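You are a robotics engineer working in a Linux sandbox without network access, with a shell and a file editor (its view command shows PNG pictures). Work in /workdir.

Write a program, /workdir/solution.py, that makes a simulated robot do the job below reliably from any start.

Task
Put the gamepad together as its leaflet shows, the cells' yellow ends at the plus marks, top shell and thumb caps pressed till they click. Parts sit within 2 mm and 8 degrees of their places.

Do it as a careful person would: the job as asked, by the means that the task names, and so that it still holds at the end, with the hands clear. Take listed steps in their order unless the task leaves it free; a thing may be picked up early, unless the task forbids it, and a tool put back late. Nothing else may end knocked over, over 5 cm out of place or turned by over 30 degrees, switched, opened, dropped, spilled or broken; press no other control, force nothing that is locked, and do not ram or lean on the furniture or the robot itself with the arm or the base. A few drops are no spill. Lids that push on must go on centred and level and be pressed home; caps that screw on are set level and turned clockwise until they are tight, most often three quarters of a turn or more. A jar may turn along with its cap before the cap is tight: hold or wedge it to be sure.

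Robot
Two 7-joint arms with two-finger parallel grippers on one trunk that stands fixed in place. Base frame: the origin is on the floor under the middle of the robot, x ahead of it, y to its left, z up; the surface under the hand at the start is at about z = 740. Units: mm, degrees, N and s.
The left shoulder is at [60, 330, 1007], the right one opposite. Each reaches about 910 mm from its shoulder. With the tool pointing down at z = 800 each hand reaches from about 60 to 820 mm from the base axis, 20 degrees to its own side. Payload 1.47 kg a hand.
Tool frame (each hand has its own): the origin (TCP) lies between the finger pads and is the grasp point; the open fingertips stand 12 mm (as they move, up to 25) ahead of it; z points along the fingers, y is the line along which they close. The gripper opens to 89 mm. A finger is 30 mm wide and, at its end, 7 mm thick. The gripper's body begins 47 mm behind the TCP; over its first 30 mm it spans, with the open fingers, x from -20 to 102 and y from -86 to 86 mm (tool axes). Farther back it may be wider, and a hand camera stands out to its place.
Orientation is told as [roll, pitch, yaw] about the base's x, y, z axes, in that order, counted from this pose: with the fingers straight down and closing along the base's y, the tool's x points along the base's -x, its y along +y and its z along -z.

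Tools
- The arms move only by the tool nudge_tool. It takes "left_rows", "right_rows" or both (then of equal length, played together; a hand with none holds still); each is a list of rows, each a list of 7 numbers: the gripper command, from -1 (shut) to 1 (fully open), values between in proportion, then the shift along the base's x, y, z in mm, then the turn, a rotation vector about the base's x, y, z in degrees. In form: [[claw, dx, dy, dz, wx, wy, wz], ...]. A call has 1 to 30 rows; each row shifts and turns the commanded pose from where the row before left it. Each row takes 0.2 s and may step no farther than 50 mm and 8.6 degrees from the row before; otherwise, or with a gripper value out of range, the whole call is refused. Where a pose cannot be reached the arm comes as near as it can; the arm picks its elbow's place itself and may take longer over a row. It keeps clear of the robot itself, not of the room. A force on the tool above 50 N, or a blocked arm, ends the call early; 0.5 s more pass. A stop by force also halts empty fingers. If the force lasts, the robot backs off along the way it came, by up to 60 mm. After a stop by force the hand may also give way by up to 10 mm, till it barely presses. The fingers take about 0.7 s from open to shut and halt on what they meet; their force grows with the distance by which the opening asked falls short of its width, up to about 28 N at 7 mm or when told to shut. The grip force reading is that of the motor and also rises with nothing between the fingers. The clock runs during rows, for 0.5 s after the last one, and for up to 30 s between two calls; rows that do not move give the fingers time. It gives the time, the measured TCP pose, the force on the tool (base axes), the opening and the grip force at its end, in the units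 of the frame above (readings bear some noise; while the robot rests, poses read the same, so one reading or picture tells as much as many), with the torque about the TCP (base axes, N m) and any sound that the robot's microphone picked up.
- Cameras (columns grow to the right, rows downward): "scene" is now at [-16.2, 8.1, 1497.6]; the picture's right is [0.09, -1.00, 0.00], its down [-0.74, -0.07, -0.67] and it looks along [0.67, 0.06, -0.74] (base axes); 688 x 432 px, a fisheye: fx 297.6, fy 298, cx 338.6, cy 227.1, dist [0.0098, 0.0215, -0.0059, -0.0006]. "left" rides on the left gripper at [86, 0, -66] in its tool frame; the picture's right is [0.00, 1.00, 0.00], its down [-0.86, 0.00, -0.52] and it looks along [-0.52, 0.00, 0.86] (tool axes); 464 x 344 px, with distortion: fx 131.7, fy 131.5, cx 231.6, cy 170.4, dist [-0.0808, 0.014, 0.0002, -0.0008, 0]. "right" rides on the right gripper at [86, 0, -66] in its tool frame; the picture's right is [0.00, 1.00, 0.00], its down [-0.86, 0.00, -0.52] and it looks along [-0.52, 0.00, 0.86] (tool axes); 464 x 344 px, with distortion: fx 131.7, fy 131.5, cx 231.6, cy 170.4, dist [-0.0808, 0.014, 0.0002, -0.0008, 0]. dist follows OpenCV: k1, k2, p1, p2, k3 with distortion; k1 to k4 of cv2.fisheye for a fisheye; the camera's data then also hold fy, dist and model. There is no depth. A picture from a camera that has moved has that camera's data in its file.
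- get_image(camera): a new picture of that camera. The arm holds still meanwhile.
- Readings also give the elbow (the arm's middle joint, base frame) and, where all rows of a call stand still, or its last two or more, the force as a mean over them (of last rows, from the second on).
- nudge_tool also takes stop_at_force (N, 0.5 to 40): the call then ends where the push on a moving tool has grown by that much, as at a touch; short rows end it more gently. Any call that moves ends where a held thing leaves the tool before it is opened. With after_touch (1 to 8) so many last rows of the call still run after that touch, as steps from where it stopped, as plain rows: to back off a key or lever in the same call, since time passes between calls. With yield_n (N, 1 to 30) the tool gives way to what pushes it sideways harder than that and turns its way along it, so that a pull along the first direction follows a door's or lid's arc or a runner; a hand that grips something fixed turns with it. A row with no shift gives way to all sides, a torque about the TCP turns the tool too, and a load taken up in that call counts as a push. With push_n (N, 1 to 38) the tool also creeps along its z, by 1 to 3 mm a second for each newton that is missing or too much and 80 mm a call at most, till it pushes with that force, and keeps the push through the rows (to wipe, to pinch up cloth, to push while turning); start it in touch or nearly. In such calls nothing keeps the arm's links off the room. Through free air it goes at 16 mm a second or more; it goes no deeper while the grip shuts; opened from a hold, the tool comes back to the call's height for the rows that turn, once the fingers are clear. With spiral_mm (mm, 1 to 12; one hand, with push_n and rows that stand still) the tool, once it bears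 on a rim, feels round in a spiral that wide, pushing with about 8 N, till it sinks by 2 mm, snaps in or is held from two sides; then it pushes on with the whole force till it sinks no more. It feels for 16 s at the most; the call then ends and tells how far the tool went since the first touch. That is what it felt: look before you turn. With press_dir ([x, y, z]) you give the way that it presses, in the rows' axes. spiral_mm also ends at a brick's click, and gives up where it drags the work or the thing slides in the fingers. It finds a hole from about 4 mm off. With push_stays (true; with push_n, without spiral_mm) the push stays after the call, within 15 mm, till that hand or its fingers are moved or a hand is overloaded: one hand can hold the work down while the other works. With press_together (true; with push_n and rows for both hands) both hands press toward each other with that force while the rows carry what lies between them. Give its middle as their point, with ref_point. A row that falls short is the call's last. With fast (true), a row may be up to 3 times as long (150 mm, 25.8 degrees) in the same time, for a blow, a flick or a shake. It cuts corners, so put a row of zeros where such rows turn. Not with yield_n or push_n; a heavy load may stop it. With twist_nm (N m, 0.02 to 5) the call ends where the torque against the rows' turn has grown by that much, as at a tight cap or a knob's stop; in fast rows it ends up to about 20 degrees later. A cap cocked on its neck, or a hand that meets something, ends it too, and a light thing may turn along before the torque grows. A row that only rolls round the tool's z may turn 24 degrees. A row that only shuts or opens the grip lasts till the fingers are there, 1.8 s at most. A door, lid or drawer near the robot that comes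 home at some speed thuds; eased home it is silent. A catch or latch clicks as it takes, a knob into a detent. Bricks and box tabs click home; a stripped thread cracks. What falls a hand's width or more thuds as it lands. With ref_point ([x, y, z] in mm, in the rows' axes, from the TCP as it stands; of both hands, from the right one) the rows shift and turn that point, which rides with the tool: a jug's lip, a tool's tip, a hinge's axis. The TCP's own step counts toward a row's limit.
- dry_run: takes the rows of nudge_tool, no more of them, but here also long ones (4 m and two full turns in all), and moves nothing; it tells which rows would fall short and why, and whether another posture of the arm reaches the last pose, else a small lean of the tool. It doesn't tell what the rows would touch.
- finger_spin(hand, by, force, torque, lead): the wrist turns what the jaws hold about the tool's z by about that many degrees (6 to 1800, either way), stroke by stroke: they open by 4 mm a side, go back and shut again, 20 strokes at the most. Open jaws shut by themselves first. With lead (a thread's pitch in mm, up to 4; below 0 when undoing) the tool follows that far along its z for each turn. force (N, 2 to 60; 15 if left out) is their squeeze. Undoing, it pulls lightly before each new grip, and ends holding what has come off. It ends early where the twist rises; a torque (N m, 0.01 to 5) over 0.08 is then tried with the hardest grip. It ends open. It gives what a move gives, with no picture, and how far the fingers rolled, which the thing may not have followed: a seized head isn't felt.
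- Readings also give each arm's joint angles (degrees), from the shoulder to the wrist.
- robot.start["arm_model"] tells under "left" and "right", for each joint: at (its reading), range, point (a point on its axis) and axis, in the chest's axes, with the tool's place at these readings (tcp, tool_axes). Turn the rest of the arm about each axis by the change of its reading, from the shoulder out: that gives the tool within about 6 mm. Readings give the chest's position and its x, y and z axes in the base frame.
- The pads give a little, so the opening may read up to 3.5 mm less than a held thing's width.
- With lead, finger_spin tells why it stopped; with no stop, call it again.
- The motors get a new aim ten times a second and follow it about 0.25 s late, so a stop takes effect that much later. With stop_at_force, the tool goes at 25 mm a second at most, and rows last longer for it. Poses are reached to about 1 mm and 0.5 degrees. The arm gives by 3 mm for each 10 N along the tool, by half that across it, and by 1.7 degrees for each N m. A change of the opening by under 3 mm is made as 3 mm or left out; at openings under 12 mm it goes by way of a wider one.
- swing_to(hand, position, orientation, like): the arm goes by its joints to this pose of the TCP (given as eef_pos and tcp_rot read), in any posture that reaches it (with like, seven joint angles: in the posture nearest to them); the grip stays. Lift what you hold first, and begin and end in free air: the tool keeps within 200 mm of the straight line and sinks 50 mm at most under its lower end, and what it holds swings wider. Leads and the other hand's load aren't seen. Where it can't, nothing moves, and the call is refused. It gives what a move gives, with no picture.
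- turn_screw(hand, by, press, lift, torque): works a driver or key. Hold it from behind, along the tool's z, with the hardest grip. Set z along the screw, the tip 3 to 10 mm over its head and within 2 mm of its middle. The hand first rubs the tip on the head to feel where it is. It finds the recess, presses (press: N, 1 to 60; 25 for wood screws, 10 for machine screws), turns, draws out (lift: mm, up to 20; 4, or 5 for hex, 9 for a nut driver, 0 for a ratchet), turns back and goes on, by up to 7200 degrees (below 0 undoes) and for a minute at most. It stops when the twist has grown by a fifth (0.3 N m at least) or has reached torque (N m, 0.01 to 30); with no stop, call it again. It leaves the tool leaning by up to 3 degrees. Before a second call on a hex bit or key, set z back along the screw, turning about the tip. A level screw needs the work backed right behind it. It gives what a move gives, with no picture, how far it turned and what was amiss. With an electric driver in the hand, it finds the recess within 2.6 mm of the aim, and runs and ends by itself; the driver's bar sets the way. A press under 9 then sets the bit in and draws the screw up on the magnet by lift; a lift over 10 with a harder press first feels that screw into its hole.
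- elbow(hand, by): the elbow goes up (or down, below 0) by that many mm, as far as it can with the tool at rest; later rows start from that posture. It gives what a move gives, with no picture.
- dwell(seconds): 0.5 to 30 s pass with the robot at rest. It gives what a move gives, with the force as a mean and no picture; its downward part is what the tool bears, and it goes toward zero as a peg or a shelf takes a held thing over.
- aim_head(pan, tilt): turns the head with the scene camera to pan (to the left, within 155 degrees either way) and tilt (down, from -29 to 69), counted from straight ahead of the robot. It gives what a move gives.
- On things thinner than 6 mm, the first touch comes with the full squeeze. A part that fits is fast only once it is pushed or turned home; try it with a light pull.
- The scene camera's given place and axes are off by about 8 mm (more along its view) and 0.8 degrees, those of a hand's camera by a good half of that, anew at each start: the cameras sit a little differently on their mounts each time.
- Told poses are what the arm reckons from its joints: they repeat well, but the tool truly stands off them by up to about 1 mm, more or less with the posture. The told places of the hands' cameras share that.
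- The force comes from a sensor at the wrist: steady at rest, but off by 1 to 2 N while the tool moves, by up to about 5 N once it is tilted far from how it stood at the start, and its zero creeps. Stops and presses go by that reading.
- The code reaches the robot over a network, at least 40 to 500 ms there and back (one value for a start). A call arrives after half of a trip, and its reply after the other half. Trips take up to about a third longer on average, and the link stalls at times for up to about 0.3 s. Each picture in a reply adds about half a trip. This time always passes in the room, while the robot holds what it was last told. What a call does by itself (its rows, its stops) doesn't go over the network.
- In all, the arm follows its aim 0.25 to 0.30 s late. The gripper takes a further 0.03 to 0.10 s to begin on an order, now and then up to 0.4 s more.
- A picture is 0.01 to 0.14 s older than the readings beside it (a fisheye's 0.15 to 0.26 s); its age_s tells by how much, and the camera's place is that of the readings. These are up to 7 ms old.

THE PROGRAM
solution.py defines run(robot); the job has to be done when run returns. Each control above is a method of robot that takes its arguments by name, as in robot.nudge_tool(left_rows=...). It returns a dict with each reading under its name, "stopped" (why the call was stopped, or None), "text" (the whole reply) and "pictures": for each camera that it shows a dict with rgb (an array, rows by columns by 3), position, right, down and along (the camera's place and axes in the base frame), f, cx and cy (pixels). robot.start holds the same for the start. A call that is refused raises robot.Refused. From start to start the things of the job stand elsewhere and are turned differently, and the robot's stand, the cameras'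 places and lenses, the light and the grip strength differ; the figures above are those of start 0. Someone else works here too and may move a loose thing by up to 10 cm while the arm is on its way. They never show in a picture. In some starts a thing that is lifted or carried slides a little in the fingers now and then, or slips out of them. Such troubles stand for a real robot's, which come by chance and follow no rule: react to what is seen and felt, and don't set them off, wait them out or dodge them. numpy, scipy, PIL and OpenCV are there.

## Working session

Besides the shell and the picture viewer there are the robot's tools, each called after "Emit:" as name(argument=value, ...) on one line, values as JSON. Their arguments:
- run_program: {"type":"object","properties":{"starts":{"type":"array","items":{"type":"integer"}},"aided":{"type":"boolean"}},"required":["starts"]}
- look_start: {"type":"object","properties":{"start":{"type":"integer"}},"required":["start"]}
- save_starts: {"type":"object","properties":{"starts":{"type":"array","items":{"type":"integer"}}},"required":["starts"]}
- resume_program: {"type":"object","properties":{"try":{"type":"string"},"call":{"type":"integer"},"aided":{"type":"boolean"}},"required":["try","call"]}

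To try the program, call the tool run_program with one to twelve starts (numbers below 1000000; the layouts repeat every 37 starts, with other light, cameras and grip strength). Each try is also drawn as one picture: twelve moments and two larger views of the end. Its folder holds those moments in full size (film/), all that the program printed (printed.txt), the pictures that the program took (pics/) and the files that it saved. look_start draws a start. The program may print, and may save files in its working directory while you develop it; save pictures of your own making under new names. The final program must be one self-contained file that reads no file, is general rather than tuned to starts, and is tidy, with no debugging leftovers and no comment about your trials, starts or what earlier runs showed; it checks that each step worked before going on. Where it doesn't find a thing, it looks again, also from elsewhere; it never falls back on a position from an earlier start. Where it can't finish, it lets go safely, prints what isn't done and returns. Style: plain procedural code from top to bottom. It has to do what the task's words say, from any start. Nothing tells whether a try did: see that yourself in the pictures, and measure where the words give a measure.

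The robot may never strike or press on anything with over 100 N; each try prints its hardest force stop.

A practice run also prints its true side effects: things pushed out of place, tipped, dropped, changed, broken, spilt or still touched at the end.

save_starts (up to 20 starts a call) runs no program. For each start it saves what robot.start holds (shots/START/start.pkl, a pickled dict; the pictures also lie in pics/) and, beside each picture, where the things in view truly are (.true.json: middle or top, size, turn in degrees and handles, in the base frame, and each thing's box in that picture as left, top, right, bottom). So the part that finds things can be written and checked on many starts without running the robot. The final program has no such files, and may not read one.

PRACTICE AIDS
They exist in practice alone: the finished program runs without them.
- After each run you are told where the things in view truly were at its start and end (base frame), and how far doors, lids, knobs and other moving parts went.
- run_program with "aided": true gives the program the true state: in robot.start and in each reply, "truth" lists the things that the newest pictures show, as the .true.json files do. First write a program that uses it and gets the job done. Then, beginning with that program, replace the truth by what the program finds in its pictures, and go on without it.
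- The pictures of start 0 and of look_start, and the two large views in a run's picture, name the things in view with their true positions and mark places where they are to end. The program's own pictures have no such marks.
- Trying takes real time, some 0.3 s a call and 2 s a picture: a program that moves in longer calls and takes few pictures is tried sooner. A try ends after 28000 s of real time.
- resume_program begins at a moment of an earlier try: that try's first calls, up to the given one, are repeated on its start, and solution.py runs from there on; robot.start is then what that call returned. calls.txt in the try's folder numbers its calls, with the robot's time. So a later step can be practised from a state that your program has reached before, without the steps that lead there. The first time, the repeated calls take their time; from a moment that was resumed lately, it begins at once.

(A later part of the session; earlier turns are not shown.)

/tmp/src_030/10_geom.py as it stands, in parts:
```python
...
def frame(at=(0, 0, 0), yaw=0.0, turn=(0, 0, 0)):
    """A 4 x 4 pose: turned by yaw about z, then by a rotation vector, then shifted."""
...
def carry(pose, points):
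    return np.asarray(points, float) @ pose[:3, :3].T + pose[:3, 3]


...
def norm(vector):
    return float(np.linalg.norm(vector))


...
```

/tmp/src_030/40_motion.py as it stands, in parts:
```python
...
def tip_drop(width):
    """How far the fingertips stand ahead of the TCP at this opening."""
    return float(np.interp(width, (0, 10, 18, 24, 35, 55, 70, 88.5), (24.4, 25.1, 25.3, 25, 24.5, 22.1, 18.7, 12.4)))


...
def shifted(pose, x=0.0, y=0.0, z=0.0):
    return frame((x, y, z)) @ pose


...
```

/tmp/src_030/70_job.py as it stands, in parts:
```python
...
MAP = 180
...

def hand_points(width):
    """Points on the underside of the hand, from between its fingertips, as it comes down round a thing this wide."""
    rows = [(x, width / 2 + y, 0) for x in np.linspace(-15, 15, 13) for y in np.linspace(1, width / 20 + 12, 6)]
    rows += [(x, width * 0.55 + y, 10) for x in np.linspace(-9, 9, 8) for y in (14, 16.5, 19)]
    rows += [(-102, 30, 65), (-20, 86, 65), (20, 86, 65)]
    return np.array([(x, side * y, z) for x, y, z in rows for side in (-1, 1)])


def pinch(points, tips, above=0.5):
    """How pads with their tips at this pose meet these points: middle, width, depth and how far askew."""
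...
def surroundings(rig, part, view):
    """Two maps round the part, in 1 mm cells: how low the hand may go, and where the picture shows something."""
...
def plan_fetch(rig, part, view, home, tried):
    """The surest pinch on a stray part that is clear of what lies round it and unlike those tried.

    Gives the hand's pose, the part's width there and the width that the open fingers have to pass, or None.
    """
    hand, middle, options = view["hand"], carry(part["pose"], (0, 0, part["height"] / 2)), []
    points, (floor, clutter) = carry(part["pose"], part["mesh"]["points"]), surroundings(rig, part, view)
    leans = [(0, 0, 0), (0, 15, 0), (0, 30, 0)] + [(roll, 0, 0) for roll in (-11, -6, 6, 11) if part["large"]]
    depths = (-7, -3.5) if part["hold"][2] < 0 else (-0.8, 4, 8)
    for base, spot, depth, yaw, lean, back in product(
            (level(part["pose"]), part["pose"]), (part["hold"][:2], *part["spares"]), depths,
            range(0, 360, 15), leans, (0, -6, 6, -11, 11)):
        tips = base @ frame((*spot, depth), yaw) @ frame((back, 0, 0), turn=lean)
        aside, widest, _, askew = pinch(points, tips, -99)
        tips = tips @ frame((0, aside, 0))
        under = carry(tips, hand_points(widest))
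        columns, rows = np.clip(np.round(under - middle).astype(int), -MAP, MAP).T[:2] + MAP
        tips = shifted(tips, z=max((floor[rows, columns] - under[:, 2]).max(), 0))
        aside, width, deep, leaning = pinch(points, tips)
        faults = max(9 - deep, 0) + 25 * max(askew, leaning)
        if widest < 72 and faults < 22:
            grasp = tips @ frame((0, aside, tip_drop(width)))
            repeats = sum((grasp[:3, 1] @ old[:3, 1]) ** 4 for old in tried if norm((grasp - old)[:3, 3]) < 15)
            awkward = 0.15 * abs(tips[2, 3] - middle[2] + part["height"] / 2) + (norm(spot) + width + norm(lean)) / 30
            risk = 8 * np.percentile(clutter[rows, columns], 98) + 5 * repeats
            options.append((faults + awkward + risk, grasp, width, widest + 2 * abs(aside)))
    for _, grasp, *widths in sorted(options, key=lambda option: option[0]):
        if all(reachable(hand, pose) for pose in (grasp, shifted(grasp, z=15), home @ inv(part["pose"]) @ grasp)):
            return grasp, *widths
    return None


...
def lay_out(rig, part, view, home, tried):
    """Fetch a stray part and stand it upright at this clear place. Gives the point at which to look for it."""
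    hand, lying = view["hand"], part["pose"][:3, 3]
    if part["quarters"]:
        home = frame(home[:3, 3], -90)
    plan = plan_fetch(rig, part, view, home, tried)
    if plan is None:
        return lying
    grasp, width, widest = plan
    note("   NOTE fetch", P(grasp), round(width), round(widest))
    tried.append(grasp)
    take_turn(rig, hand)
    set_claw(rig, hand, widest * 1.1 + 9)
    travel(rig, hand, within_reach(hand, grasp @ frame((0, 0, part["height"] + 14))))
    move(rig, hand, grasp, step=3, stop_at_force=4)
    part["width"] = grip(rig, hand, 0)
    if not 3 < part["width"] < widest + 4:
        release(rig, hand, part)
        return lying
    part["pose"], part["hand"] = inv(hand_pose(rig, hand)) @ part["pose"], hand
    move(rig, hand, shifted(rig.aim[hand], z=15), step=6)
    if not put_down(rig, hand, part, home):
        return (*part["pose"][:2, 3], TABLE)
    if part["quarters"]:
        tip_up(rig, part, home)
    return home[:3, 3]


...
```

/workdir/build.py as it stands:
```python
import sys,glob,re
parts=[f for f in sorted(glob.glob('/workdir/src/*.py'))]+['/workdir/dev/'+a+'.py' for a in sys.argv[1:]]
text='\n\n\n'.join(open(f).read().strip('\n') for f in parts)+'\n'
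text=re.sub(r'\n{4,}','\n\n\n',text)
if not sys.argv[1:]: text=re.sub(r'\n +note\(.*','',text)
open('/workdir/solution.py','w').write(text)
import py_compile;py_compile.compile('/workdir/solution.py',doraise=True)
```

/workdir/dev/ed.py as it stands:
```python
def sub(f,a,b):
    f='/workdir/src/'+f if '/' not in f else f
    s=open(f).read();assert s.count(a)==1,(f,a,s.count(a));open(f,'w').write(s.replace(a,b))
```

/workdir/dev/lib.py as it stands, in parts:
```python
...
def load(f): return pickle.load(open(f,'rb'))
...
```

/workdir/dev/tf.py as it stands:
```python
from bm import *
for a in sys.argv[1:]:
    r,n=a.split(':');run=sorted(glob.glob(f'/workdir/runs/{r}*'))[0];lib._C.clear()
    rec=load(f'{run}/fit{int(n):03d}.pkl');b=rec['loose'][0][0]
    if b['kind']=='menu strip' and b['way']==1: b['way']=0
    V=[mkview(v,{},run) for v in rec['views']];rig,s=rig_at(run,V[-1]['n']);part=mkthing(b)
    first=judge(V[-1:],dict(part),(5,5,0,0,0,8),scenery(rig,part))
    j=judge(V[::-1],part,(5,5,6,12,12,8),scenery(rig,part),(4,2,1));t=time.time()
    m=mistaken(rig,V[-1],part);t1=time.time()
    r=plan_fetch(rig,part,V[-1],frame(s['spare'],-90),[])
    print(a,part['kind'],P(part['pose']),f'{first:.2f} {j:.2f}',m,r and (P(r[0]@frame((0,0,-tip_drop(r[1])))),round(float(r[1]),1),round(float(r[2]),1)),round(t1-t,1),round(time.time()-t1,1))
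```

```bash
cd /workdir && export OMP_NUM_THREADS=1 OPENBLAS_NUM_THREADS=1 && python3 - <<'E'
exec(open('dev/ed.py').read())
sub('70_job.py','''def hand_points(width):
    """Points on the underside of the hand, from between its fingertips, as it comes down round a thing this wide."""
    rows = [(x, width / 2 + y, 0) for x in np.linspace(-15, 15, 13) for y in np.linspace(1, width / 20 + 12, 6)]
    rows += [(x, width * 0.55 + y, 10) for x in np.linspace(-9, 9, 8) for y in (14, 16.5, 19)]
    rows += [(-102, 30, 65), (-20, 86, 65), (20, 86, 65)]
    return np.array([(x, side * y, z) for x, y, z in rows for side in (-1, 1)])
''','''def hand_points(widest, width):
    """Points under the hand, from between its fingertips, as it comes down round a thing and shuts to this width."""
    rows = [(x, y, 0) for x in np.linspace(-15, 15, 13) for y in np.arange(widest * 0.55 + 12, width / 2, -2.2)]
    rows += [(x, widest * 0.55 + y, 10) for x in np.linspace(-9, 9, 8) for y in (14, 16.5, 19)]
    rows += [(-102, 30, 65), (-20, 86, 65), (20, 86, 65)]
    return np.array([(x, side * y, z) for x, y, z in rows for side in (-1, 1)])


def clearance(maps, middle, points):
    """How far these points are above what lies round the middle, and how much unknown clutter is under them."""
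    columns, rows = np.clip(np.round(points - middle).astype(int), -MAP, MAP).T[:2] + MAP
    return (points[:, 2] - maps[0][rows, columns]).min(), np.percentile(maps[1][rows, columns], 98)
''')
sub('70_job.py','''    points, (floor, clutter) = carry(part["pose"], part["mesh"]["points"]), surroundings(rig, part, view)
''','''    points, maps = carry(part["pose"], part["mesh"]["points"]), surroundings(rig, part, view)
''')
sub('70_job.py','''        under = carry(tips, hand_points(widest))
        columns, rows = np.clip(np.round(under - middle).astype(int), -MAP, MAP).T[:2] + MAP
        tips = shifted(tips, z=max((floor[rows, columns] - under[:, 2]).max(), 0))
        aside, width, deep, leaning = pinch(points, tips)
        faults = max(9 - deep, 0) + 25 * max(askew, leaning)
        if widest < 72 and faults < 22:
            grasp = tips @ frame((0, aside, tip_drop(width)))
            repeats = sum((grasp[:3, 1] @ old[:3, 1]) ** 4 for old in tried if norm((grasp - old)[:3, 3]) < 15)
            awkward = 0.15 * abs(tips[2, 3] - middle[2] + part["height"] / 2) + (norm(spot) + width + norm(lean)) / 30
            risk = 8 * np.percentile(clutter[rows, columns], 98) + 5 * repeats
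            options.append((faults + awkward + risk, grasp, width, widest + 2 * abs(aside)))
''','''        tips = shifted(tips, z=max(-clearance(maps, middle, carry(tips, hand_points(widest, widest)))[0], 0))
        aside, width, deep, leaning = pinch(points, tips)
        tips, widest = tips @ frame((0, aside, 0)), widest + 2 * abs(aside)
        faults = max(9 - deep, 0) + 25 * max(askew, leaning)
        if widest > 74 or faults > 22:
            continue
        room, clutter = clearance(maps, middle, carry(tips, hand_points(widest, width)))
        if room > -2:
            grasp = tips @ frame((0, 0, tip_drop(width)))
            repeats = sum((grasp[:3, 1] @ old[:3, 1]) ** 4 for old in tried if norm((grasp - old)[:3, 3]) < 15)
            awkward = 0.15 * abs(tips[2, 3] - middle[2] + part["height"] / 2) + (norm(spot) + width + norm(lean)) / 30
            options.append((faults + awkward + 8 * clutter + 5 * repeats, grasp, width, widest))
''')
sub('70_job.py','''    if not 3 < part["width"] < widest + 4:
''','''    if abs(part["width"] - width) > 3 + width / 4:
''')
E
for r in runs/029* runs/030* runs/031*; do grep -B3 "NOTE fetch" $r/log.txt | grep -E "CONFIRM|fetch" | awk -v r=$r '/CONFIRM/{f=substr($2,2)} /fetch/{print substr(r,6)":"f, $0}'; done > /tmp/fetches.txt; wc -l /tmp/fetches.txt
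sed -i 's/,round(t1-t,1),round(time.time()-t1,1))/,round(time.time()-t1,1))/; s/print(a,part\[.kind.\],P(part\[.pose.\]),f.{first:.2f} {j:.2f}.,m,/print(a,part["kind"],/' dev/tf.py; cd dev; time python3 tf.py $(cut -d' ' -f1 /tmp/fetches.txt) > /tmp/tf.out 2>&1; paste -d'\n' <(cut -d' ' -f1,6- /tmp/fetches.txt | sed 's/  */ /g') /tmp/tf.out | cut -c1-130 | sed 's/^[0-9]*_start//' | paste - - | sed -E 's/\.[0-9]+//g; s/NOTE fetch//' 
```

```text
36 /tmp/fetches.txt
11:9 fetch [594 197 768 | 0 1 179] 18 18	11:9 speaker ('[593 197 743 | 0 0 164]', 17, 17) 1
11:12 fetch [594 197 768 | 0 0 -150] 18 18	11:12 speaker ('[592 198 743 | 0 0 134]', 17, 17) 1
11:42 fetch [527 170 764 | 0 0 -75] 27 83	11:42 board ('[530 151 739 | 0 0 -90]', 27, 68) 3
12: fetch [516 190 769 | 2 -12 -98] 9 23	Traceback (most recent call last):
12: fetch [516 201 771 | 0 -21 87] 9 20	  File "/workdir/dev/tf.py", line 4, in <module>
12:63 fetch [589 -93 774 | 0 0 167] 14 25	    rec=load(f'{run}/fit{int(n):03d}.pkl');b=rec['loose'][0][0]
12:63 fetch [479 190 770 | 1 -20 -82] 9 20	                         ~~~^^^
12:113 fetch [473 -109 771 | 23 -19 -129] 16 24	ValueError: invalid literal for int() with base 10: ''
12:152 fetch [515 -198 766 | -0 -5 -10] 22 22	
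12:152 fetch [593 -140 764 | 0 0 -71] 19 19	
12:152 fetch [586 -142 764 | 0 0 -161] 25 25	
12:152 fetch [597 -139 765 | 3 1 -162] 32 32	
12:152 fetch [587 -132 764 | 0 0 -72] 19 19	
12:214 fetch [592 -198 770 | -1 -1 180] 18 18	
62:19 fetch [604 -134 783 | -1 -27 -144] 20 21	
62:44 fetch [757 86 771 | -29 -16 129] 45 76	
62:45 fetch [743 73 771 | -33 -5 109] 45 77	
62:46 fetch [684 34 783 | -12 8 56] 0 99	
62:47 fetch [669 2 780 | -25 15 59] 49 63	
62:48 fetch [776 76 775 | -29 -4 97] 35 66	
8:17 fetch [580 51 764 | 0 0 150] 23 23	
8:43 fetch [555 111 769 | 0 0 -70] 10 10	
8:68 fetch [459 -170 767 | -3 5 119] 20 21	
8:83 fetch [563 -112 796 | 9 -0 -90] 6 9	
8:106 fetch [546 -68 782 | -0 0 91] 59 59	
8:112 fetch [545 -57 782 | 0 -0 -88] 59 59	
8:138 fetch [614 -249 768 | -4 12 -165] 15 15	
8:145 fetch [586 -267 769 | -0 -0 -180] 18 18	
15:9 fetch [664 144 765 | 5 0 -86] 50 50	
15:25 fetch [604 85 791 | -5 1 162] 38 39	
18:9 fetch [673 89 761 | 0 0 -96] 50 50	
16:9 fetch [623 9 780 | -0 6 -86] 50 50	
19:16 fetch [690 196 775 | -9 2 -87] 50 50	
19:28 fetch [652 87 780 | -31 25 98] 59 72	
20:10 fetch [579 79 778 | -29 -7 104] 20 74	
20:18 fetch [478 -19 778 | 30 0 -89] 17 79	
real	0m28.531s
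user	0m28.349s
sys	0m0.116s
```

```bash
cd /workdir && export OMP_NUM_THREADS=1 OPENBLAS_NUM_THREADS=1 && grep -E "^(029_start(8|62)|030|031)" /tmp/fetches.txt | grep -v ":4[4-8] " > /tmp/f2.txt; grep -E "029_start12:(113|214)" /tmp/fetches.txt >> /tmp/f2.txt; cd dev; time python3 tf.py $(cut -d' ' -f1 /tmp/f2.txt) > /tmp/tf.out 2>&1; paste <(sed 's/  */ /g' /tmp/f2.txt) <(cut -d' ' -f2- /tmp/tf.out) | sed 's/^[0-9]*_start//' | sed -E 's/\.[0-9]+//g; s/NOTE fetch//' 
```

```text
62:19  [604 -134 783 | -1 -27 -144] 20 21	motor ('[607 -135 760 | -5 1 -141]', 19, 19) 1
8:17  [580 51 764 | 0 0 150] 23 23	motor ('[581 43 739 | 0 0 -74]', 19, 19) 1
8:43  [555 111 769 | 0 0 -70] 10 10	cell ('[555 111 744 | 0 0 -70]', 10, 10) 1
8:68  [459 -170 767 | -3 5 119] 20 21	direction pad ('[457 -171 740 | 0 0 75]', 32, 32) 1
8:83  [563 -112 796 | 9 -0 -90] 6 9	menu strip ('[563 -108 772 | 9 -0 89]', 6, 8) 1
8:106  [546 -68 782 | -0 0 91] 59 59	top shell ('[545 -68 761 | -0 0 -88]', 59, 59) 7
8:112  [545 -57 782 | 0 -0 -88] 59 59	top shell ('[545 -68 761 | 0 -0 -88]', 59, 59) 7
8:138  [614 -249 768 | -4 12 -165] 15 15	thumb cap ('[611 -250 743 | 0 -2 -74]', 17, 17) 1
8:145  [586 -267 769 | -0 -0 -180] 18 18	thumb cap ('[586 -267 744 | 0 0 -45]', 17, 17) 1
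15:9  [664 144 765 | 5 0 -86] 50 50	board ('[664 146 742 | 5 0 -86]', 49, 49) 4
15:25  [604 85 791 | -5 1 162] 38 39	top shell ('[594 -38 767 | 5 2 -152]', 38, 38) 7
18:9  [673 89 761 | 0 0 -96] 50 50	board ('[673 89 739 | 0 0 -96]', 49, 49) 4
16:9  [623 9 780 | -0 6 -86] 50 50	board ('[621 9 757 | -0 5 -86]', 49, 50) 4
19:16  [690 196 775 | -9 2 -87] 50 50	board ('[689 193 752 | 0 0 92]', 50, 50) 5
19:28  [652 87 780 | -31 25 98] 59 72	top shell ('[598 22 767 | 5 1 15]', 37, 39) 7
20:10  [579 79 778 | -29 -7 104] 20 74	board ('[593 75 750 | -3 14 -75]', 48, 51) 3
20:18  [478 -19 778 | 30 0 -89] 17 79	board ('[463 -17 749 | -0 -16 -89]', 49, 53) 4
12:113  [473 -109 771 | 23 -19 -129] 16 24	motor ('[465 -91 749 | 0 0 0]', 19, 19) 1
12:214  [592 -198 770 | -1 -1 180] 18 18	thumb cap ('[593 -199 744 | -0 -1 -60]', 17, 17) 1
real	2m57.249s
user	2m57.092s
sys	0m0.072s
```

```bash
cd /workdir && python3 build.py hooks && rm -rf /tmp/src_032 && cp -r src /tmp/src_032 && df -h . | tail -1 && du -sh runs
```

```text
/dev/vda        252G  4.3G   77G   6% /
2.8G	runs
```

Emit:
run_program(starts=[22,23,24,26,27,28], aided=true)

```text
start 22: the program ran to its end; ended at 746 s after 406 calls; force stops 0; side effects: none; picture: runs/032_start22/film.png
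truly, at the start (base frame, mm): rumble motor middle [633.0, 212.0, 754.0], turned -74.0 degrees; battery cell middle [575.0, 168.0, 749.0], turned -74.0 degrees; rumble motor middle [647.0, 162.0, 754.0], turned -74.0 degrees; battery cell middle [536.0, 157.0, 749.0], turned -74.0 degrees; speaker middle [608.0, 177.0, 749.0], turned -74.0 degrees; gamepad board middle [760.0, 152.0, 755.0], turned -88.0 degrees; plug-in stick module middle [673.0, -173.0, 756.0], turned -89.0 degrees; plug-in stick module middle [674.0, -227.0, 756.0], turned -89.0 degrees; direction pad middle [551.0, -175.0, 754.0], turned -89.0 degrees; button pad middle [552.0, -229.0, 755.0], turned -89.0 degrees; menu key strip middle [611.0, -201.0, 754.0], turned -89.0 degrees; top shell middle [765.0, -36.0, 751.0], turned -83.0 degrees; green plug middle [541.0, -325.0, 746.0], turned -180.0 degrees; yellow plug middle [584.0, -325.0, 746.0], turned -180.0 degrees; keys tray middle [645.0, -200.0, 744.0], turned -89.0 degrees; red plug middle [627.0, -325.0, 746.0], turned -180.0 degrees
truly, at the end (base frame, mm): rumble motor middle [555.0, -77.0, 761.0], turned -92.0 degrees; rumble motor middle [555.0, 39.0, 761.0], turned -102.0 degrees; gamepad board middle [597.0, -20.0, 766.0], turned -90.0 degrees; top shell middle [581.0, -20.0, 771.0], turned -90.0 degrees; green plug middle [541.0, -325.0, 746.0], turned -180.0 degrees; yellow plug middle [584.0, -325.0, 746.0], turned -180.0 degrees; red plug middle [627.0, -325.0, 746.0], turned -180.0 degrees; inner parts tray middle [586.0, 171.0, 744.0], turned -74.0 degrees; blue plug middle [670.0, -325.0, 746.0], turned -180.0 degrees; keys tray middle [645.0, -200.0, 744.0], turned -89.0 degrees; lower shell middle [581.0, -19.0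, 758.0], turned -90.0 degrees; stick jig middle [788.0, -432.0, 785.0], turned -90.0 degrees; board rest middle [759.0, 152.0, 746.0], turned -88.0 degrees
The gamepad is together.

start 23: the program ran to its end; ended at 854 s after 390 calls; force stops 0; side effects: none; picture: runs/032_start23/film.png
truly, at the start (base frame, mm): rumble motor middle [615.0, 254.0, 754.0], turned -80.0 degrees; battery cell middle [553.0, 216.0, 749.0], turned -80.0 degrees; rumble motor middle [624.0, 202.0, 754.0], turned -80.0 degrees; battery cell middle [513.0, 209.0, 749.0], turned -80.0 degrees; speaker middle [586.0, 222.0, 749.0], turned -80.0 degrees; gamepad board middle [724.0, 254.0, 755.0], turned -79.0 degrees; plug-in stick module middle [665.0, -129.0, 756.0], turned -88.0 degrees; plug-in stick module middle [667.0, -182.0, 756.0], turned -88.0 degrees; direction pad middle [543.0, -133.0, 754.0], turned -88.0 degrees; button pad middle [545.0, -186.0, 755.0], turned -88.0 degrees; menu key strip middle [604.0, -158.0, 754.0], turned -88.0 degrees; top shell middle [710.0, 51.0, 751.0], turned 88.0 degrees; red thumb cap middle [729.0, -127.0, 751.0], turned -88.0 degrees; red thumb cap middle [731.0, -179.0, 751.0], turned -88.0 degrees; green plug middle [491.0, -275.0, 746.0], turned -180.0 degrees; lower shell middle [530.0, 30.0, 758.0], turned -90.0 degrees
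truly, at the end (base frame, mm): rumble motor middle [504.0, 87.0, 761.0], turned -89.0 degrees; rumble motor middle [505.0, -27.0, 761.0], turned -88.0 degrees; gamepad board middle [546.0, 29.0, 766.0], turned -90.0 degrees; plug-in stick module middle [535.0, 49.0, 776.0], turned -90.0 degrees; plug-in stick module middle [535.0, 11.0, 776.0], turned -90.0 degrees; direction pad middle [554.0, 81.0, 776.0], turned 1.0 degrees; button pad middle [545.0, -186.0, 755.0], turned -88.0 degrees; menu key strip middle [604.0, -158.0, 754.0], turned -88.0 degrees; top shell middle [711.0, 52.0, 751.0], turned 87.0 degrees; red thumb cap middle [731.0, -179.0, 751.0], turned -88.0 degrees; green plug middle [491.0, -275.0, 746.0], turned -180.0 degrees; yellow plug middle [534.0, -275.0, 746.0], turned -180.0 degrees; red plug middle [577.0, -275.0, 746.0], turned -180.0 degrees; inner parts tray middle [564.0, 218.0, 744.0], turned -80.0 degrees; blue plug middle [620.0, -275.0, 746.0], turned -180.0 degrees; keys tray middle [638.0, -156.0, 744.0], turned -88.0 degrees
Not put in: direction pad, menu strip, button pad, top shell, left cap, right cap

start 24: the program ran to its end; ended at 909 s after 445 calls; force stops 0; side effects: none; picture: runs/032_start24/film.png
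truly, at the start (base frame, mm): rumble motor middle [681.0, 170.0, 754.0], turned -94.0 degrees; battery cell middle [611.0, 149.0, 749.0], turned -94.0 degrees; rumble motor middle [677.0, 118.0, 754.0], turned -94.0 degrees; battery cell middle [571.0, 152.0, 749.0], turned -94.0 degrees; speaker middle [645.0, 147.0, 749.0], turned -94.0 degrees; gamepad board middle [758.0, 129.0, 755.0], turned -90.0 degrees; plug-in stick module middle [700.0, -166.0, 756.0], turned -94.0 degrees; plug-in stick module middle [696.0, -220.0, 756.0], turned -94.0 degrees; direction pad middle [578.0, -157.0, 754.0], turned -94.0 degrees; button pad middle [575.0, -211.0, 755.0], turned -94.0 degrees; menu key strip middle [636.0, -188.0, 754.0], turned -94.0 degrees; top shell middle [755.0, -30.0, 751.0], turned -90.0 degrees; red thumb cap middle [764.0, -171.0, 751.0], turned -94.0 degrees; red thumb cap middle [760.0, -223.0, 751.0], turned -94.0 degrees; inner parts tray middle [623.0, 148.0, 744.0], turned -94.0 degrees; green plug middle [541.0, -325.0, 746.0], turned -180.0 degrees
truly, at the end (base frame, mm): rumble motor middle [554.0, 39.0, 761.0], turned -92.0 degrees; gamepad board middle [597.0, -19.0, 766.0], turned -90.0 degrees; plug-in stick module middle [586.0, 1.0, 776.0], turned -90.0 degrees; plug-in stick module middle [586.0, -37.0, 776.0], turned -90.0 degrees; direction pad middle [605.0, 30.0, 775.0], turned 0.0 degrees; top shell middle [581.0, -19.0, 771.0], turned -90.0 degrees; green plug middle [541.0, -325.0, 746.0], turned -180.0 degrees; yellow plug middle [584.0, -325.0, 746.0], turned -180.0 degrees; red plug middle [627.0, -325.0, 746.0], turned -180.0 degrees; blue plug middle [670.0, -325.0, 746.0], turned -180.0 degrees; inner parts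 tray middle [623.0, 148.0, 744.0], turned -94.0 degrees; keys tray middle [670.0, -191.0, 744.0], turned -94.0 degrees; lower shell middle [581.0, -19.0, 758.0], turned -90.0 degrees; stick jig middle [788.0, -432.0, 785.0], turned -90.0 degrees; board rest middle [758.0, 129.0, 746.0], turned -90.0 degrees
The gamepad is together.

start 26: the program ran to its end; ended at 726 s after 395 calls; force stops 0; side effects: none; picture: runs/032_start26/film.png
truly, at the start (base frame, mm): rumble motor middle [602.0, 219.0, 754.0], turned -93.0 degrees; battery cell middle [532.0, 197.0, 749.0], turned -93.0 degrees; rumble motor middle [598.0, 167.0, 754.0], turned -93.0 degrees; battery cell middle [492.0, 199.0, 749.0], turned -93.0 degrees; speaker middle [566.0, 195.0, 749.0], turned -93.0 degrees; gamepad board middle [696.0, 219.0, 755.0], turned -82.0 degrees; plug-in stick module middle [648.0, -133.0, 756.0], turned -97.0 degrees; plug-in stick module middle [641.0, -187.0, 756.0], turned -97.0 degrees; direction pad middle [526.0, -119.0, 754.0], turned -97.0 degrees; button pad middle [520.0, -173.0, 755.0], turned -97.0 degrees; menu key strip middle [583.0, -153.0, 754.0], turned -97.0 degrees; top shell middle [697.0, 13.0, 751.0], turned -88.0 degrees; green plug middle [491.0, -275.0, 746.0], turned -180.0 degrees; yellow plug middle [534.0, -275.0, 746.0], turned -180.0 degrees; inner parts tray middle [544.0, 196.0, 744.0], turned -93.0 degrees; red plug middle [577.0, -275.0, 746.0], turned -180.0 degrees
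truly, at the end (base frame, mm): gamepad board middle [547.0, 30.0, 766.0], turned -90.0 degrees; plug-in stick module middle [536.0, 50.0, 776.0], turned -90.0 degrees; plug-in stick module middle [536.0, 12.0, 776.0], turned -90.0 degrees; direction pad middle [555.0, 80.0, 775.0], turned 0.0 degrees; button pad middle [555.0, -18.0, 775.0], turned -90.0 degrees; menu key strip middle [563.0, 30.0, 774.0], turned -90.0 degrees; top shell middle [531.0, 30.0, 771.0], turned -90.0 degrees; green plug middle [491.0, -275.0, 746.0], turned -180.0 degrees; yellow plug middle [534.0, -275.0, 746.0], turned -180.0 degrees; red plug middle [577.0, -275.0, 746.0], turned -180.0 degrees; inner parts tray middle [544.0, 196.0, 744.0], turned -93.0 degrees; blue plug middle [620.0, -275.0, 746.0], turned -180.0 degrees; keys tray middle [617.0, -156.0, 744.0], turned -97.0 degrees; board rest middle [695.0, 219.0, 746.0], turned -82.0 degrees; stick jig middle [738.0, -382.0, 785.0], turned -90.0 degrees; lower shell middle [531.0, 30.0, 758.0], turned -90.0 degrees
The gamepad is together.

start 27: the program ran to its end; ended at 968 s after 485 calls; force stops 0; side effects: none; picture: runs/032_start27/film.png
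truly, at the start (base frame, mm): rumble motor middle [612.0, 132.0, 754.0], turned -110.0 degrees; battery cell middle [539.0, 131.0, 749.0], turned -110.0 degrees; rumble motor middle [594.0, 83.0, 754.0], turned -110.0 degrees; battery cell middle [502.0, 144.0, 749.0], turned -110.0 degrees; speaker middle [571.0, 119.0, 749.0], turned -110.0 degrees; gamepad board middle [709.0, 159.0, 755.0], turned -80.0 degrees; plug-in stick module middle [623.0, -233.0, 756.0], turned -88.0 degrees; plug-in stick module middle [625.0, -287.0, 756.0], turned -88.0 degrees; direction pad middle [501.0, -236.0, 754.0], turned -88.0 degrees; button pad middle [503.0, -290.0, 755.0], turned -88.0 degrees; menu key strip middle [562.0, -262.0, 754.0], turned -88.0 degrees; top shell middle [690.0, -74.0, 751.0], turned 131.0 degrees; red thumb cap middle [687.0, -232.0, 751.0], turned -88.0 degrees; red thumb cap middle [689.0, -284.0, 751.0], turned -88.0 degrees; inner parts tray middle [551.0, 127.0, 744.0], turned -110.0 degrees; lower shell middle [530.0, -70.0, 758.0], turned -90.0 degrees
truly, at the end (base frame, mm): rumble motor middle [504.0, -126.0, 761.0], turned -82.0 degrees; rumble motor middle [505.0, -11.0, 761.0], turned -89.0 degrees; gamepad board middle [547.0, -69.0, 766.0], turned -90.0 degrees; top shell middle [531.0, -69.0, 771.0], turned -90.0 degrees; green plug middle [491.0, -375.0, 746.0], turned -180.0 degrees; yellow plug middle [534.0, -375.0, 746.0], turned -180.0 degrees; red plug middle [577.0, -375.0, 746.0], turned -180.0 degrees; keys tray middle [596.0, -261.0, 744.0], turned -88.0 degrees; blue plug middle [620.0, -375.0, 746.0], turned -180.0 degrees; inner parts tray middle [551.0, 127.0, 744.0], turned -110.0 degrees; lower shell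 middle [531.0, -69.0, 758.0], turned -90.0 degrees; stick jig middle [738.0, -482.0, 785.0], turned -90.0 degrees; board rest middle [708.0, 159.0, 746.0], turned -80.0 degrees
The gamepad is together.

start 28: the program ran to its end; ended at 1225 s after 568 calls; force stops 0; side effects: none; picture: runs/032_start28/film.png
truly, at the start (base frame, mm): rumble motor middle [657.0, 160.0, 754.0], turned -92.0 degrees; battery cell middle [588.0, 136.0, 749.0], turned -92.0 degrees; rumble motor middle [655.0, 108.0, 754.0], turned -92.0 degrees; battery cell middle [548.0, 137.0, 749.0], turned -92.0 degrees; speaker middle [622.0, 135.0, 749.0], turned -92.0 degrees; gamepad board middle [758.0, 109.0, 755.0], turned -94.0 degrees; plug-in stick module middle [678.0, -219.0, 756.0], turned -88.0 degrees; plug-in stick module middle [681.0, -273.0, 756.0], turned -88.0 degrees; direction pad middle [557.0, -224.0, 754.0], turned -88.0 degrees; button pad middle [559.0, -278.0, 755.0], turned -88.0 degrees; menu key strip middle [618.0, -249.0, 754.0], turned -88.0 degrees; top shell middle [729.0, -67.0, 751.0], turned -106.0 degrees; red thumb cap middle [742.0, -217.0, 751.0], turned -88.0 degrees; red thumb cap middle [745.0, -269.0, 751.0], turned -88.0 degrees; inner parts tray middle [600.0, 135.0, 744.0], turned -92.0 degrees; lower shell middle [580.0, -70.0, 758.0], turned -90.0 degrees
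truly, at the end (base frame, mm): rumble motor middle [554.0, -12.0, 761.0], turned -91.0 degrees; rumble motor middle [554.0, -127.0, 761.0], turned -98.0 degrees; gamepad board middle [597.0, -69.0, 766.0], turned -90.0 degrees; top shell middle [581.0, -69.0, 771.0], turned -90.0 degrees; red thumb cap middle [586.0, -87.0, 788.0], turned -65.0 degrees; green plug middle [541.0, -375.0, 746.0], turned -180.0 degrees; yellow plug middle [584.0, -375.0, 746.0], turned -180.0 degrees; red plug middle [627.0, -375.0, 746.0], turned -180.0 degrees; blue plug middle [670.0, -375.0, 746.0], turned -180.0 degrees; keys tray middle [652.0, -247.0, 744.0], turned -88.0 degrees; inner parts tray middle [600.0, 135.0, 744.0], turned -92.0 degrees; lower shell middle [581.0, -69.0, 758.0], turned -90.0 degrees; stick jig middle [788.0, -482.0, 785.0], turned -90.0 degrees; board rest middle [757.0, 110.0, 746.0], turned -94.0 degrees
The gamepad is together.
```

```bash
cd /workdir && python3 dev/sm.py 032
```

```text
== 032_start22 The gamepad is together. [('658.5', '1043')]
 left motor c70: t3.5 NOTE yaw 1.0 p-0.8
 right motor c89: s2.14 s2.01 t2.9 NOTE yaw 1.4 p-1.0
 right cell c131: s1.74 t-0.5 p-0.4
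 right stick c191: s1.66 t-1.2 p-0.8
 top shell c269: t4.9 t5.2 t4.7 t4.8 t5.2 t5.4 t4.2 t5.5 t4.9 t3.9 t4.9 t7.3 t6.2 t3.4 p1.6 SNAP p0.2
 left cap c319: t6.0 t5.8 t5.8 t0.2 p0.5 SNAP p-0.7
 right cap c351: s1.97 t6.2 t6.3 t6.3 t6.2 t6.5 t6.4 t6.4 t6.4 t6.5 t6.4 t6.4 t6.5 t6.4 t0.7 p0.5 SNAP p-0.4
 plain 7.1/-0.0 -0.1/-0.6 3.3/0.2 -1.0/-0.9 -1.3/-0.8 1.1/-0.0 1.5/-1.2
== 032_start23 Not put in: direction pad, menu strip, button pad, top shell, left cap, right cap [('408.4', '577')]
 left motor c70: t4.1 NOTE yaw 2.5 p-0.6
 right motor c89: s1.94 t3.2 NOTE yaw 2.5 p-0.6
 right cell c129: s1.8 t-0.4 p0.1
 right stick c189: s1.87 t2.6 t-0.6 p-0.8
 direction pad c212: t2.3 p2.6 p2.7 p2.1 p2.5 p2.1 p2.1 p2.7 p2.2 p2.3 NOTE rejected s0.64 snone s0.76 s0.66 s0.78 s1.1 s0.83 snone s0.87 s0.64 s0.79 s0.78 s0.64 s0.85 snone snone s0.6 s1.28 s0.74 snone snone s0.97 s1.18 s1.24 s1.02 s1.16 s1.0 s0.94 s1.15 s1.09 s1.17 NOTE fetch [693.3 2.5 787.6 | 0.0 0.0 178.4] 26 27 NOTE laid 1 [687. 3. 748.] s1.21 s1.15 s1.13 NOTE fetch [675.5 3.5 787.6 | 0.0 0.0 175.2] 26 26 NOTE laid 1 [687. 3. 749.] s1.15 s1.16 s1.09 NOTE fetch [690.0 0.6 791.5 | 1.0 -14.2 172.3] 26 27 NOTE lai
 plain 7.2/0.2 -0.3/-0.3 4.0/0.0 -0.9/-0.8
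== 032_start24 The gamepad is together. [('810.7', '1262')]
 left motor c70: t3.3 NOTE yaw -0.3 p-1.0
 right motor c89: s2.16 t2.9 NOTE yaw 4.5 NOTE yaw 1.5 p-1.1
 right cell c137: s1.69 t-0.2 p-0.8
 right stick c197: s1.93 t-0.8 p-0.6
 direction pad c218: t2.0 p2.7 p2.4 p2.7 p2.8 p2.4 p2.6 p2.8 p2.5 p2.4 NOTE rejected s0.92 s0.68 NOTE fetch [605.2 29.8 794.6 | 0.0 0.0 87.8] 23 26 NOTE laid 0 [431. -20. 740.] s1.91 s0.68 s0.87 t0.9 p-0.4
 button pad c317: s1.67 t0.8 p-0.5
 top shell c338: t1.1 p1.8 SNAP p0.7
 left cap c360: t6.2 t0.8 p1.0 SNAP p-0.3
 right cap c388: s2.04 t6.3 t6.4 t6.5 t6.4 t6.6 t6.6 t6.5 t6.7 t6.5 t6.4 t6.4 t6.7 t6.5 t6.4 t0.6 p0.9 SNAP p-0.3
 plain 6.1/-0.1 -0.2/-0.7 3.1/-0.2 -0.9/-0.5 0.5/0.5
== 032_start26 The gamepad is together. [('624.4', '945')]
 left motor c70: t4.6 NOTE yaw 0.7 p-0.7
 right motor c89: s1.75 t3.2 NOTE yaw 2.5 p-0.5
 right cell c129: s1.74 t0.0 p-0.2
 left stick c169: t2.8 t-0.7 p-0.8
 right stick c191: s1.96 t-1.1 p-0.8
 top shell c269: t6.4 t5.2 t3.4 p2.0 p1.9 SNAP p0.4
 left cap c299: t5.7 t5.6 t0.0 p0.6 SNAP p-0.6
 right cap c330: s2.04 t6.5 t6.4 t6.4 t6.5 t6.6 t6.6 t6.6 t6.5 t6.6 t6.5 t6.6 t6.5 t6.5 t6.7 t6.5 t6.6 t6.6 t1.3 p0.6 SNAP p-0.6
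 plain 6.9/0.5 -0.3/-0.1 3.8/0.3 -0.8/-0.6 0.6/0.2 0.7/-0.9
== 032_start27 The gamepad is together. [('912.2', '1553')]
 speaker c51: t8.8 t6.2 p0.2
 left motor c72: t3.3 NOTE yaw 0.5 p-0.8
 right motor c91: s1.88 t3.7 NOTE yaw 2.6 p-0.7
 right cell c131: s1.71 s1.73 t-0.2 p-0.3
 left stick c173: s2.14 s1.94 t-1.0 p-0.5
 right stick c197: s1.24 s1.44 s2.17 s1.88 t-1.4 p-0.4
 direction pad c224: t2.1 p2.4 p2.3 p2.4 p2.3 p2.2 p2.1 p2.5 p2.3 p2.2 NOTE rejected s0.75 s0.73 NOTE fetch [553.5 -20.7 794.6 | 0.0 0.0 89.6] 23 27 NOTE laid 0 [381. -69. 740.] s2.01 s0.83 s1.02 t-1.2 p-0.8
 top shell c341: t1.2 p2.5 p2.2 p2.3 p2.2 p2.2 p2.1 p2.2 p2.1 p2.0 NOTE rejected s1.77 s1.78 NOTE fetch [545.5 -69.9 783.5 | -0.3 -0.2 -88.8] 59 59 NOTE laid 0 [381. -69. 740.] s1.51 s1.51 t-0.2 p1.8 SNAP p0.6
 left cap c422: t5.8 t0.1 p0.9 SNAP p-0.4
 right cap c450: s2.05 t6.6 t6.6 t6.6 t0.8 p0.9 SNAP p-0.3
 plain -0.4/-0.1 4.0/0.2 0.1/0.4 1.2/0.6
== 032_start28 The gamepad is together. [('1151.2', '1954')]
 left motor c70: t2.4 NOTE yaw 1.9 p-0.9
 right motor c89: s2.0 t3.3 NOTE yaw 3.9 NOTE yaw -0.5 p-1.0
 right cell c137: s1.74 t4.1 t0.6 p-0.6
 right stick c199: s2.14 t-1.0 p-0.4
 direction pad c220: t1.9 p2.4 p2.2 p2.1 p2.4 p2.2 p2.3 p2.2 p2.2 p2.2 NOTE rejected s0.89 s0.67 s0.88 NOTE fetch [604.9 -20.2 794.7 | 0.0 0.0 -136.0] 22 37 NOTE laid 0 [431. -69. 740.] s1.99 s0.89 s1.02 t1.6 p2.2 p2.3 p2.3 p2.3 p2.5 p2.5 p2.3 p2.6 p2.7 NOTE rejected s1.07 s0.7 s0.62 NOTE fetch [604.9 -20.1 794.7 | 0.0 0.0 -93.1] 22 26 NOTE laid 0 [431. -69. 740.] s1.99 s0.88 s1.03 t1.7 p2.4 p2.4 p2.6 p2.5 p2.4 p2.5 p2.2 p2.7 p2.3 NOTE rejected s0.92 s0.69 NOTE fetch [620.7 -20.6 795.1 | 0.5 15.0 -1.9] 23 27 NOTE la
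 top shell c477: t2.0 p1.6 SNAP p-0.0
 left cap c499: t0.2 p0.7 SNAP p-0.7
 right cap c525: s2.06 t6.0 t6.1 t6.2 t5.9 t6.3 t6.2 t6.1 t0.4 p0.6 SNAP p-0.7
 plain 5.6/-0.2 -0.1/-0.8 3.0/-0.0 -0.3/-0.4 0.2/0.2 0.7/-1.3
```

```bash
cd /workdir && cat > dev/ty.py <<'E'
# usage: ty.py run name : truth of that thing over time
import sys,glob,pickle,re
for run in sorted(glob.glob(f'/workdir/runs/{sys.argv[1]}*')):
    steps={int(c):n for n,c in re.findall(r'STEP (.*) call (\d+)',open(run+'/log.txt').read())};last={};out=[]
    for f in sorted(glob.glob(run+'/pic*.pkl')):
        n=int(f[-7:-4]);T=pickle.load(open(f,'rb'))['truth'] or []
        st=[steps[c] for c in steps if c<n][-1:] or ['']
        for t in T:
            if t['name'].endswith(sys.argv[2]) and t['foot_top_z'][0]>749:
                k=round(t['centre'][1]/40);s=f"{t['centre'][0]:.0f},{t['centre'][1]:.0f},{t['centre'][2]:.0f} {t['yaw']:.0f}/{t['tilt']}"
                if last.get(k)!=s: last[k]=s;out.append(f'{n}({st[0]}) {s}')
    print(run[-11:],' | '.join(out))
E
python3 dev/ty.py 032 motor
```

```text
032_start22 80(left motor) 553,38,775 -93/0 | 86(left motor) 554,38,761 -91/0 | 103(right motor) 553,-78,775 -93/0 | 109(right motor) 554,-77,761 -91/0 | 128(left cell) 554,38,761 -92/0 | 143(right cell) 555,-77,761 -91/0 | 168(board) 554,38,761 -91/0 | 299(top shell) 555,-78,761 -90/0 | 299(top shell) 553,37,761 -91/0 | 313(top shell) 555,-78,761 -92/0 | 313(top shell) 554,38,761 -102/0 | 321(left cap) 555,38,761 -102/0
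032_start23 80(left motor) 504,87,775 -90/0 | 86(left motor) 503,88,761 -89/0 | 95(right motor) 504,88,761 -89/0 | 101(right motor) 504,-27,775 -90/0 | 107(right motor) 505,-27,761 -88/0 | 147(right cell) 504,-27,761 -88/0 | 260(direction pad) 504,87,761 -89/0 | 260(direction pad) 505,-27,761 -88/0
032_start24 80(left motor) 553,38,775 -91/0 | 86(left motor) 554,38,761 -92/0 | 101(right motor) 554,-77,775 -89/0 | 107(right motor) 554,-77,761 -85/0 | 115(right motor) 554,-77,761 -90/0 | 266(direction pad) 555,39,761 -93/0 | 266(direction pad) 554,-76,761 -90/0 | 335(button pad) 554,39,761 -92/0
032_start26 80(left motor) 504,88,775 -88/0 | 86(left motor) 504,88,761 -89/0 | 91(right motor) 504,87,761 -89/0 | 101(right motor) 504,-27,775 -89/0 | 107(right motor) 505,-27,761 -88/0 | 107(right motor) 504,88,761 -89/0 | 135(right cell) 504,87,761 -89/0 | 166(board) 504,88,761 -89/0 | 188(left stick) 505,-26,761 -88/0 | 301(left cap) 505,-28,761 -88/0 | 301(left cap) 504,87,761 -89/0
032_start27 82(left motor) 504,-13,775 -92/0 | 88(left motor) 504,-13,761 -90/0 | 103(right motor) 504,-128,775 -87/0 | 109(right motor) 504,-128,761 -87/0 | 170(board) 504,-12,761 -90/0 | 194(left stick) 504,-127,761 -87/0 | 271(direction pad) 505,-128,761 -87/0 | 271(direction pad) 503,-13,761 -90/0 | 300(direction pad) 503,-12,761 -90/0 | 319(menu strip) 503,-12,761 -89/0 | 338(button pad) 505,-127,761 -87/0 | 357(top shell) 504,-126,761 -83/0 | 357(top shell) 504,-11,761 -89/0 | 388(top shell) 503,-126,761 -83/0 | 416(top shell) 504,-126,761 -82/0 | 424(left cap) 505,-11,761 -89/0
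032_start28 80(left motor) 554,-13,775 -89/0 | 86(left motor) 554,-12,761 -89/0 | 101(right motor) 554,-128,775 -89/0 | 107(right motor) 554,-127,761 -87/0 | 115(right motor) 554,-127,761 -90/0 | 128(left cell) 554,-128,761 -90/0 | 149(right cell) 554,-127,761 -90/0 | 157(right cell) 554,-11,761 -89/0 | 157(right cell) 554,-127,761 -91/0 | 267(direction pad) 555,-11,761 -89/0 | 267(direction pad) 555,-127,761 -91/0 | 326(direction pad) 555,-11,761 -90/0 | 326(direction pad) 554,-126,761 -92/0 | 493(top shell) 554,-13,761 -91/0 | 493(top shell) 554,-128,761 -97/0 | 501(left cap) 554,-12,761 -91/0 | 501(left cap) 554,-127,761 -98/0
```

```bash
cd /workdir && for r in runs/02[0-8]* ; do python3 - $r <<'E'
import sys,re,os
r=sys.argv[1]
if os.path.exists(r+'/log.txt'):
    for blk in open(r+'/log.txt').read().split('STEP ')[1:]:
        if blk.startswith('direction'):
            print(r[5:],' '.join('t'+l.split()[-2] if 'TOUCH' in l else 'p'+l.split()[1] for l in blk.split('\n') if 'TOUCH' in l or 'PROBE' in l)[:100])
E
done; grep -A22 "STEP direction" runs/032_start23/log.txt | cut -c1-190; python3 dev/ty.py 032 "direction pad"
```

```text
020_start13 t-0.3 p-0.4
020_start17 t-1.2 p-0.6
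020_start21 t-0.9 p-0.7
020_start25 t1.7 p0.0
020_start30 t1.0 p-0.2
020_start4 t1.6 p-0.3
026_start41 t1.6 p-0.7
026_start54 t-0.4 p-0.7
027_start5 t0.4 p-0.7
027_start50 t-0.8 p-0.3
027_start6 t1.1 p-0.6
028_start9 t1.1 p-0.5
STEP direction pad call 212 t 408.4 real 577
   SEARCH direction pad [6, 8, 10, 13, 15, 17] [541.7 -133.0 744.0 | 0.0 0.0 2.4] 7 2.14
   SEARCH direction pad [214] [542.7 -132.4 744.0 | 0.0 0.0 1.8] 1 1.97
   fit045 [0.89 0.66] direction pad [542.6 -132.5 744.0 | 0.0 0.0 -178.3] d[0.1, 0.0, -0.0, 0.0, 0.0, -0.1]
      JUDGE 1.31
  c217 [542.9 -132.4 793.3 | -0.1 0.2 -178.2] F[-0.2, 0.5, 0.6] w33.5 {'stop_at_force': 5} 
  c218 [543.1 -132.2 776.3 | -0.1 0.2 -178.2] F[0.0, 0.4, 0.2] w33.5 {'stop_at_force': 5} 
  c219 [543.0 -132.4 776.0 | -0.1 -0.0 -178.3] F[-0.4, 0.2, 0.9] w22.9  
   fit046 [0.59] board [546.2 32.7 762.7 | -0.0 -0.0 -89.4] d[-1.1, 0.1, 0.0, 0.0, -0.0, -0.4]
   fit047 [0.25] direction pad held [-1.0 -0.5 -30.7 | -2.5 -0.4 0.2] d[-1.5, -0.0, 1.3, -2.4, -0.4, 0.2]
      JUDGE 0.21
   fit048 [0.23] direction pad held [0.3 -0.1 -32.1 | -0.6 -0.3 0.1] d[-0.1, 0.0, -0.1, -0.5, -0.3, 0.0]
  c224 [553.6 82.7 799.3 | 0.5 -0.4 -89.5] F[-0.3, 0.0, 1.5] w22.9 {'stop_at_force': 3} stopped in row 9 (right hand): touch
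   TOUCH [0.1 0.9] 2.3 -1.5
  c225 [553.4 81.8 799.2 | 0.5 -0.5 -89.5] F[-0.2, 0.1, 0.5] w27.6  
   fit049 [0.5] direction pad [553.8 80.9 764.9 | 0.0 0.0 -89.9] d[0.9, 0.1, -0.0, 0.0, 0.0, -0.5]
      JUDGE 0.86
  c230 [554.4 81.8 812.1 | 0.0 -0.2 -89.9] F[-0.4, 0.2, 1.5] w0.0 {'stop_at_force': 3} stopped in row 11 (right hand): touch
   PROBE 2.6
  c231 [553.9 82.0 811.6 | 0.2 -0.3 -89.9] F[-0.7, -0.3, 5.0] w0.0 {'push_n': 5} 
  c233 [553.8 81.6 812.2 | 0.0 -0.2 -89.9] F[0.0, 0.2, 0.9] w0.0 {'stop_at_force': 3} stopped in row 3 (right hand): touch
   PROBE 2.7
  c234 [553.3 81.3 811.4 | 0.1 -0.1 -90.0] F[-0.2, 0.1, 6.8] w0.0 {'push_n': 6.0} 
032_start22 222(direction pad) 604,30,787 1/0 | 228(direction pad) 604,31,775 1/0 | 233(menu strip) 604,30,775 1/0 | 299(top shell) 604,28,775 0/0 | 313(top shell) 605,28,775 0/0 | 353(right cap) 605,29,775 0/0
032_start23 222(direction pad) 553,81,788 1/0 | 228(direction pad) 554,82,776 1/8 | 260(direction pad) 554,81,776 1/8
032_start24 228(direction pad) 605,31,787 0/0 | 234(direction pad) 604,31,776 0/8 | 266(direction pad) 605,31,776 -1/8 | 289(direction pad) 603,31,787 0/0 | 295(direction pad) 604,30,775 0/0 | 362(left cap) 604,30,775 1/0 | 382(left cap) 604,30,775 0/0
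032_start26 222(direction pad) 553,80,787 0/0 | 228(direction pad) 554,81,775 0/0 | 266(button pad) 554,81,775 1/0 | 290(top shell) 554,80,775 0/0 | 301(left cap) 554,78,775 0/0 | 324(left cap) 554,79,775 0/0 | 332(right cap) 555,80,775 0/0
032_start27 234(direction pad) 553,-20,788 0/0 | 240(direction pad) 554,-19,776 0/8 | 271(direction pad) 553,-20,776 1/8 | 294(direction pad) 555,-19,788 0/0 | 300(direction pad) 553,-20,775 1/0 | 357(top shell) 554,-19,775 0/0 | 388(top shell) 553,-20,775 0/0 | 400(top shell) 554,-20,775 0/0 | 416(top shell) 554,-19,775 0/0 | 452(right cap) 555,-19,775 0/0
032_start28 230(direction pad) 604,-19,788 0/0 | 236(direction pad) 604,-18,776 -1/8 | 267(direction pad) 605,-19,776 -1/8 | 289(direction pad) 603,-17,788 0/0 | 295(direction pad) 605,-18,776 -1/8 | 326(direction pad) 605,-18,776 -3/8 | 348(direction pad) 606,-17,788 -90/0 | 354(direction pad) 605,-17,776 -92/8 | 385(direction pad) 606,-18,776 -93/8 | 430(direction pad) 606,-18,784 -91/0 | 436(direction pad) 605,-20,775 -91/0 | 474(button pad) 605,-20,775 -90/0 | 479(top shell) 605,-20,775 -91/0 | 493(top shell) 605,-22,775 -90/0 | 501(left cap) 605,-21,775 -90/0 | 527(right cap) 605,-20,775 -90/0
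```

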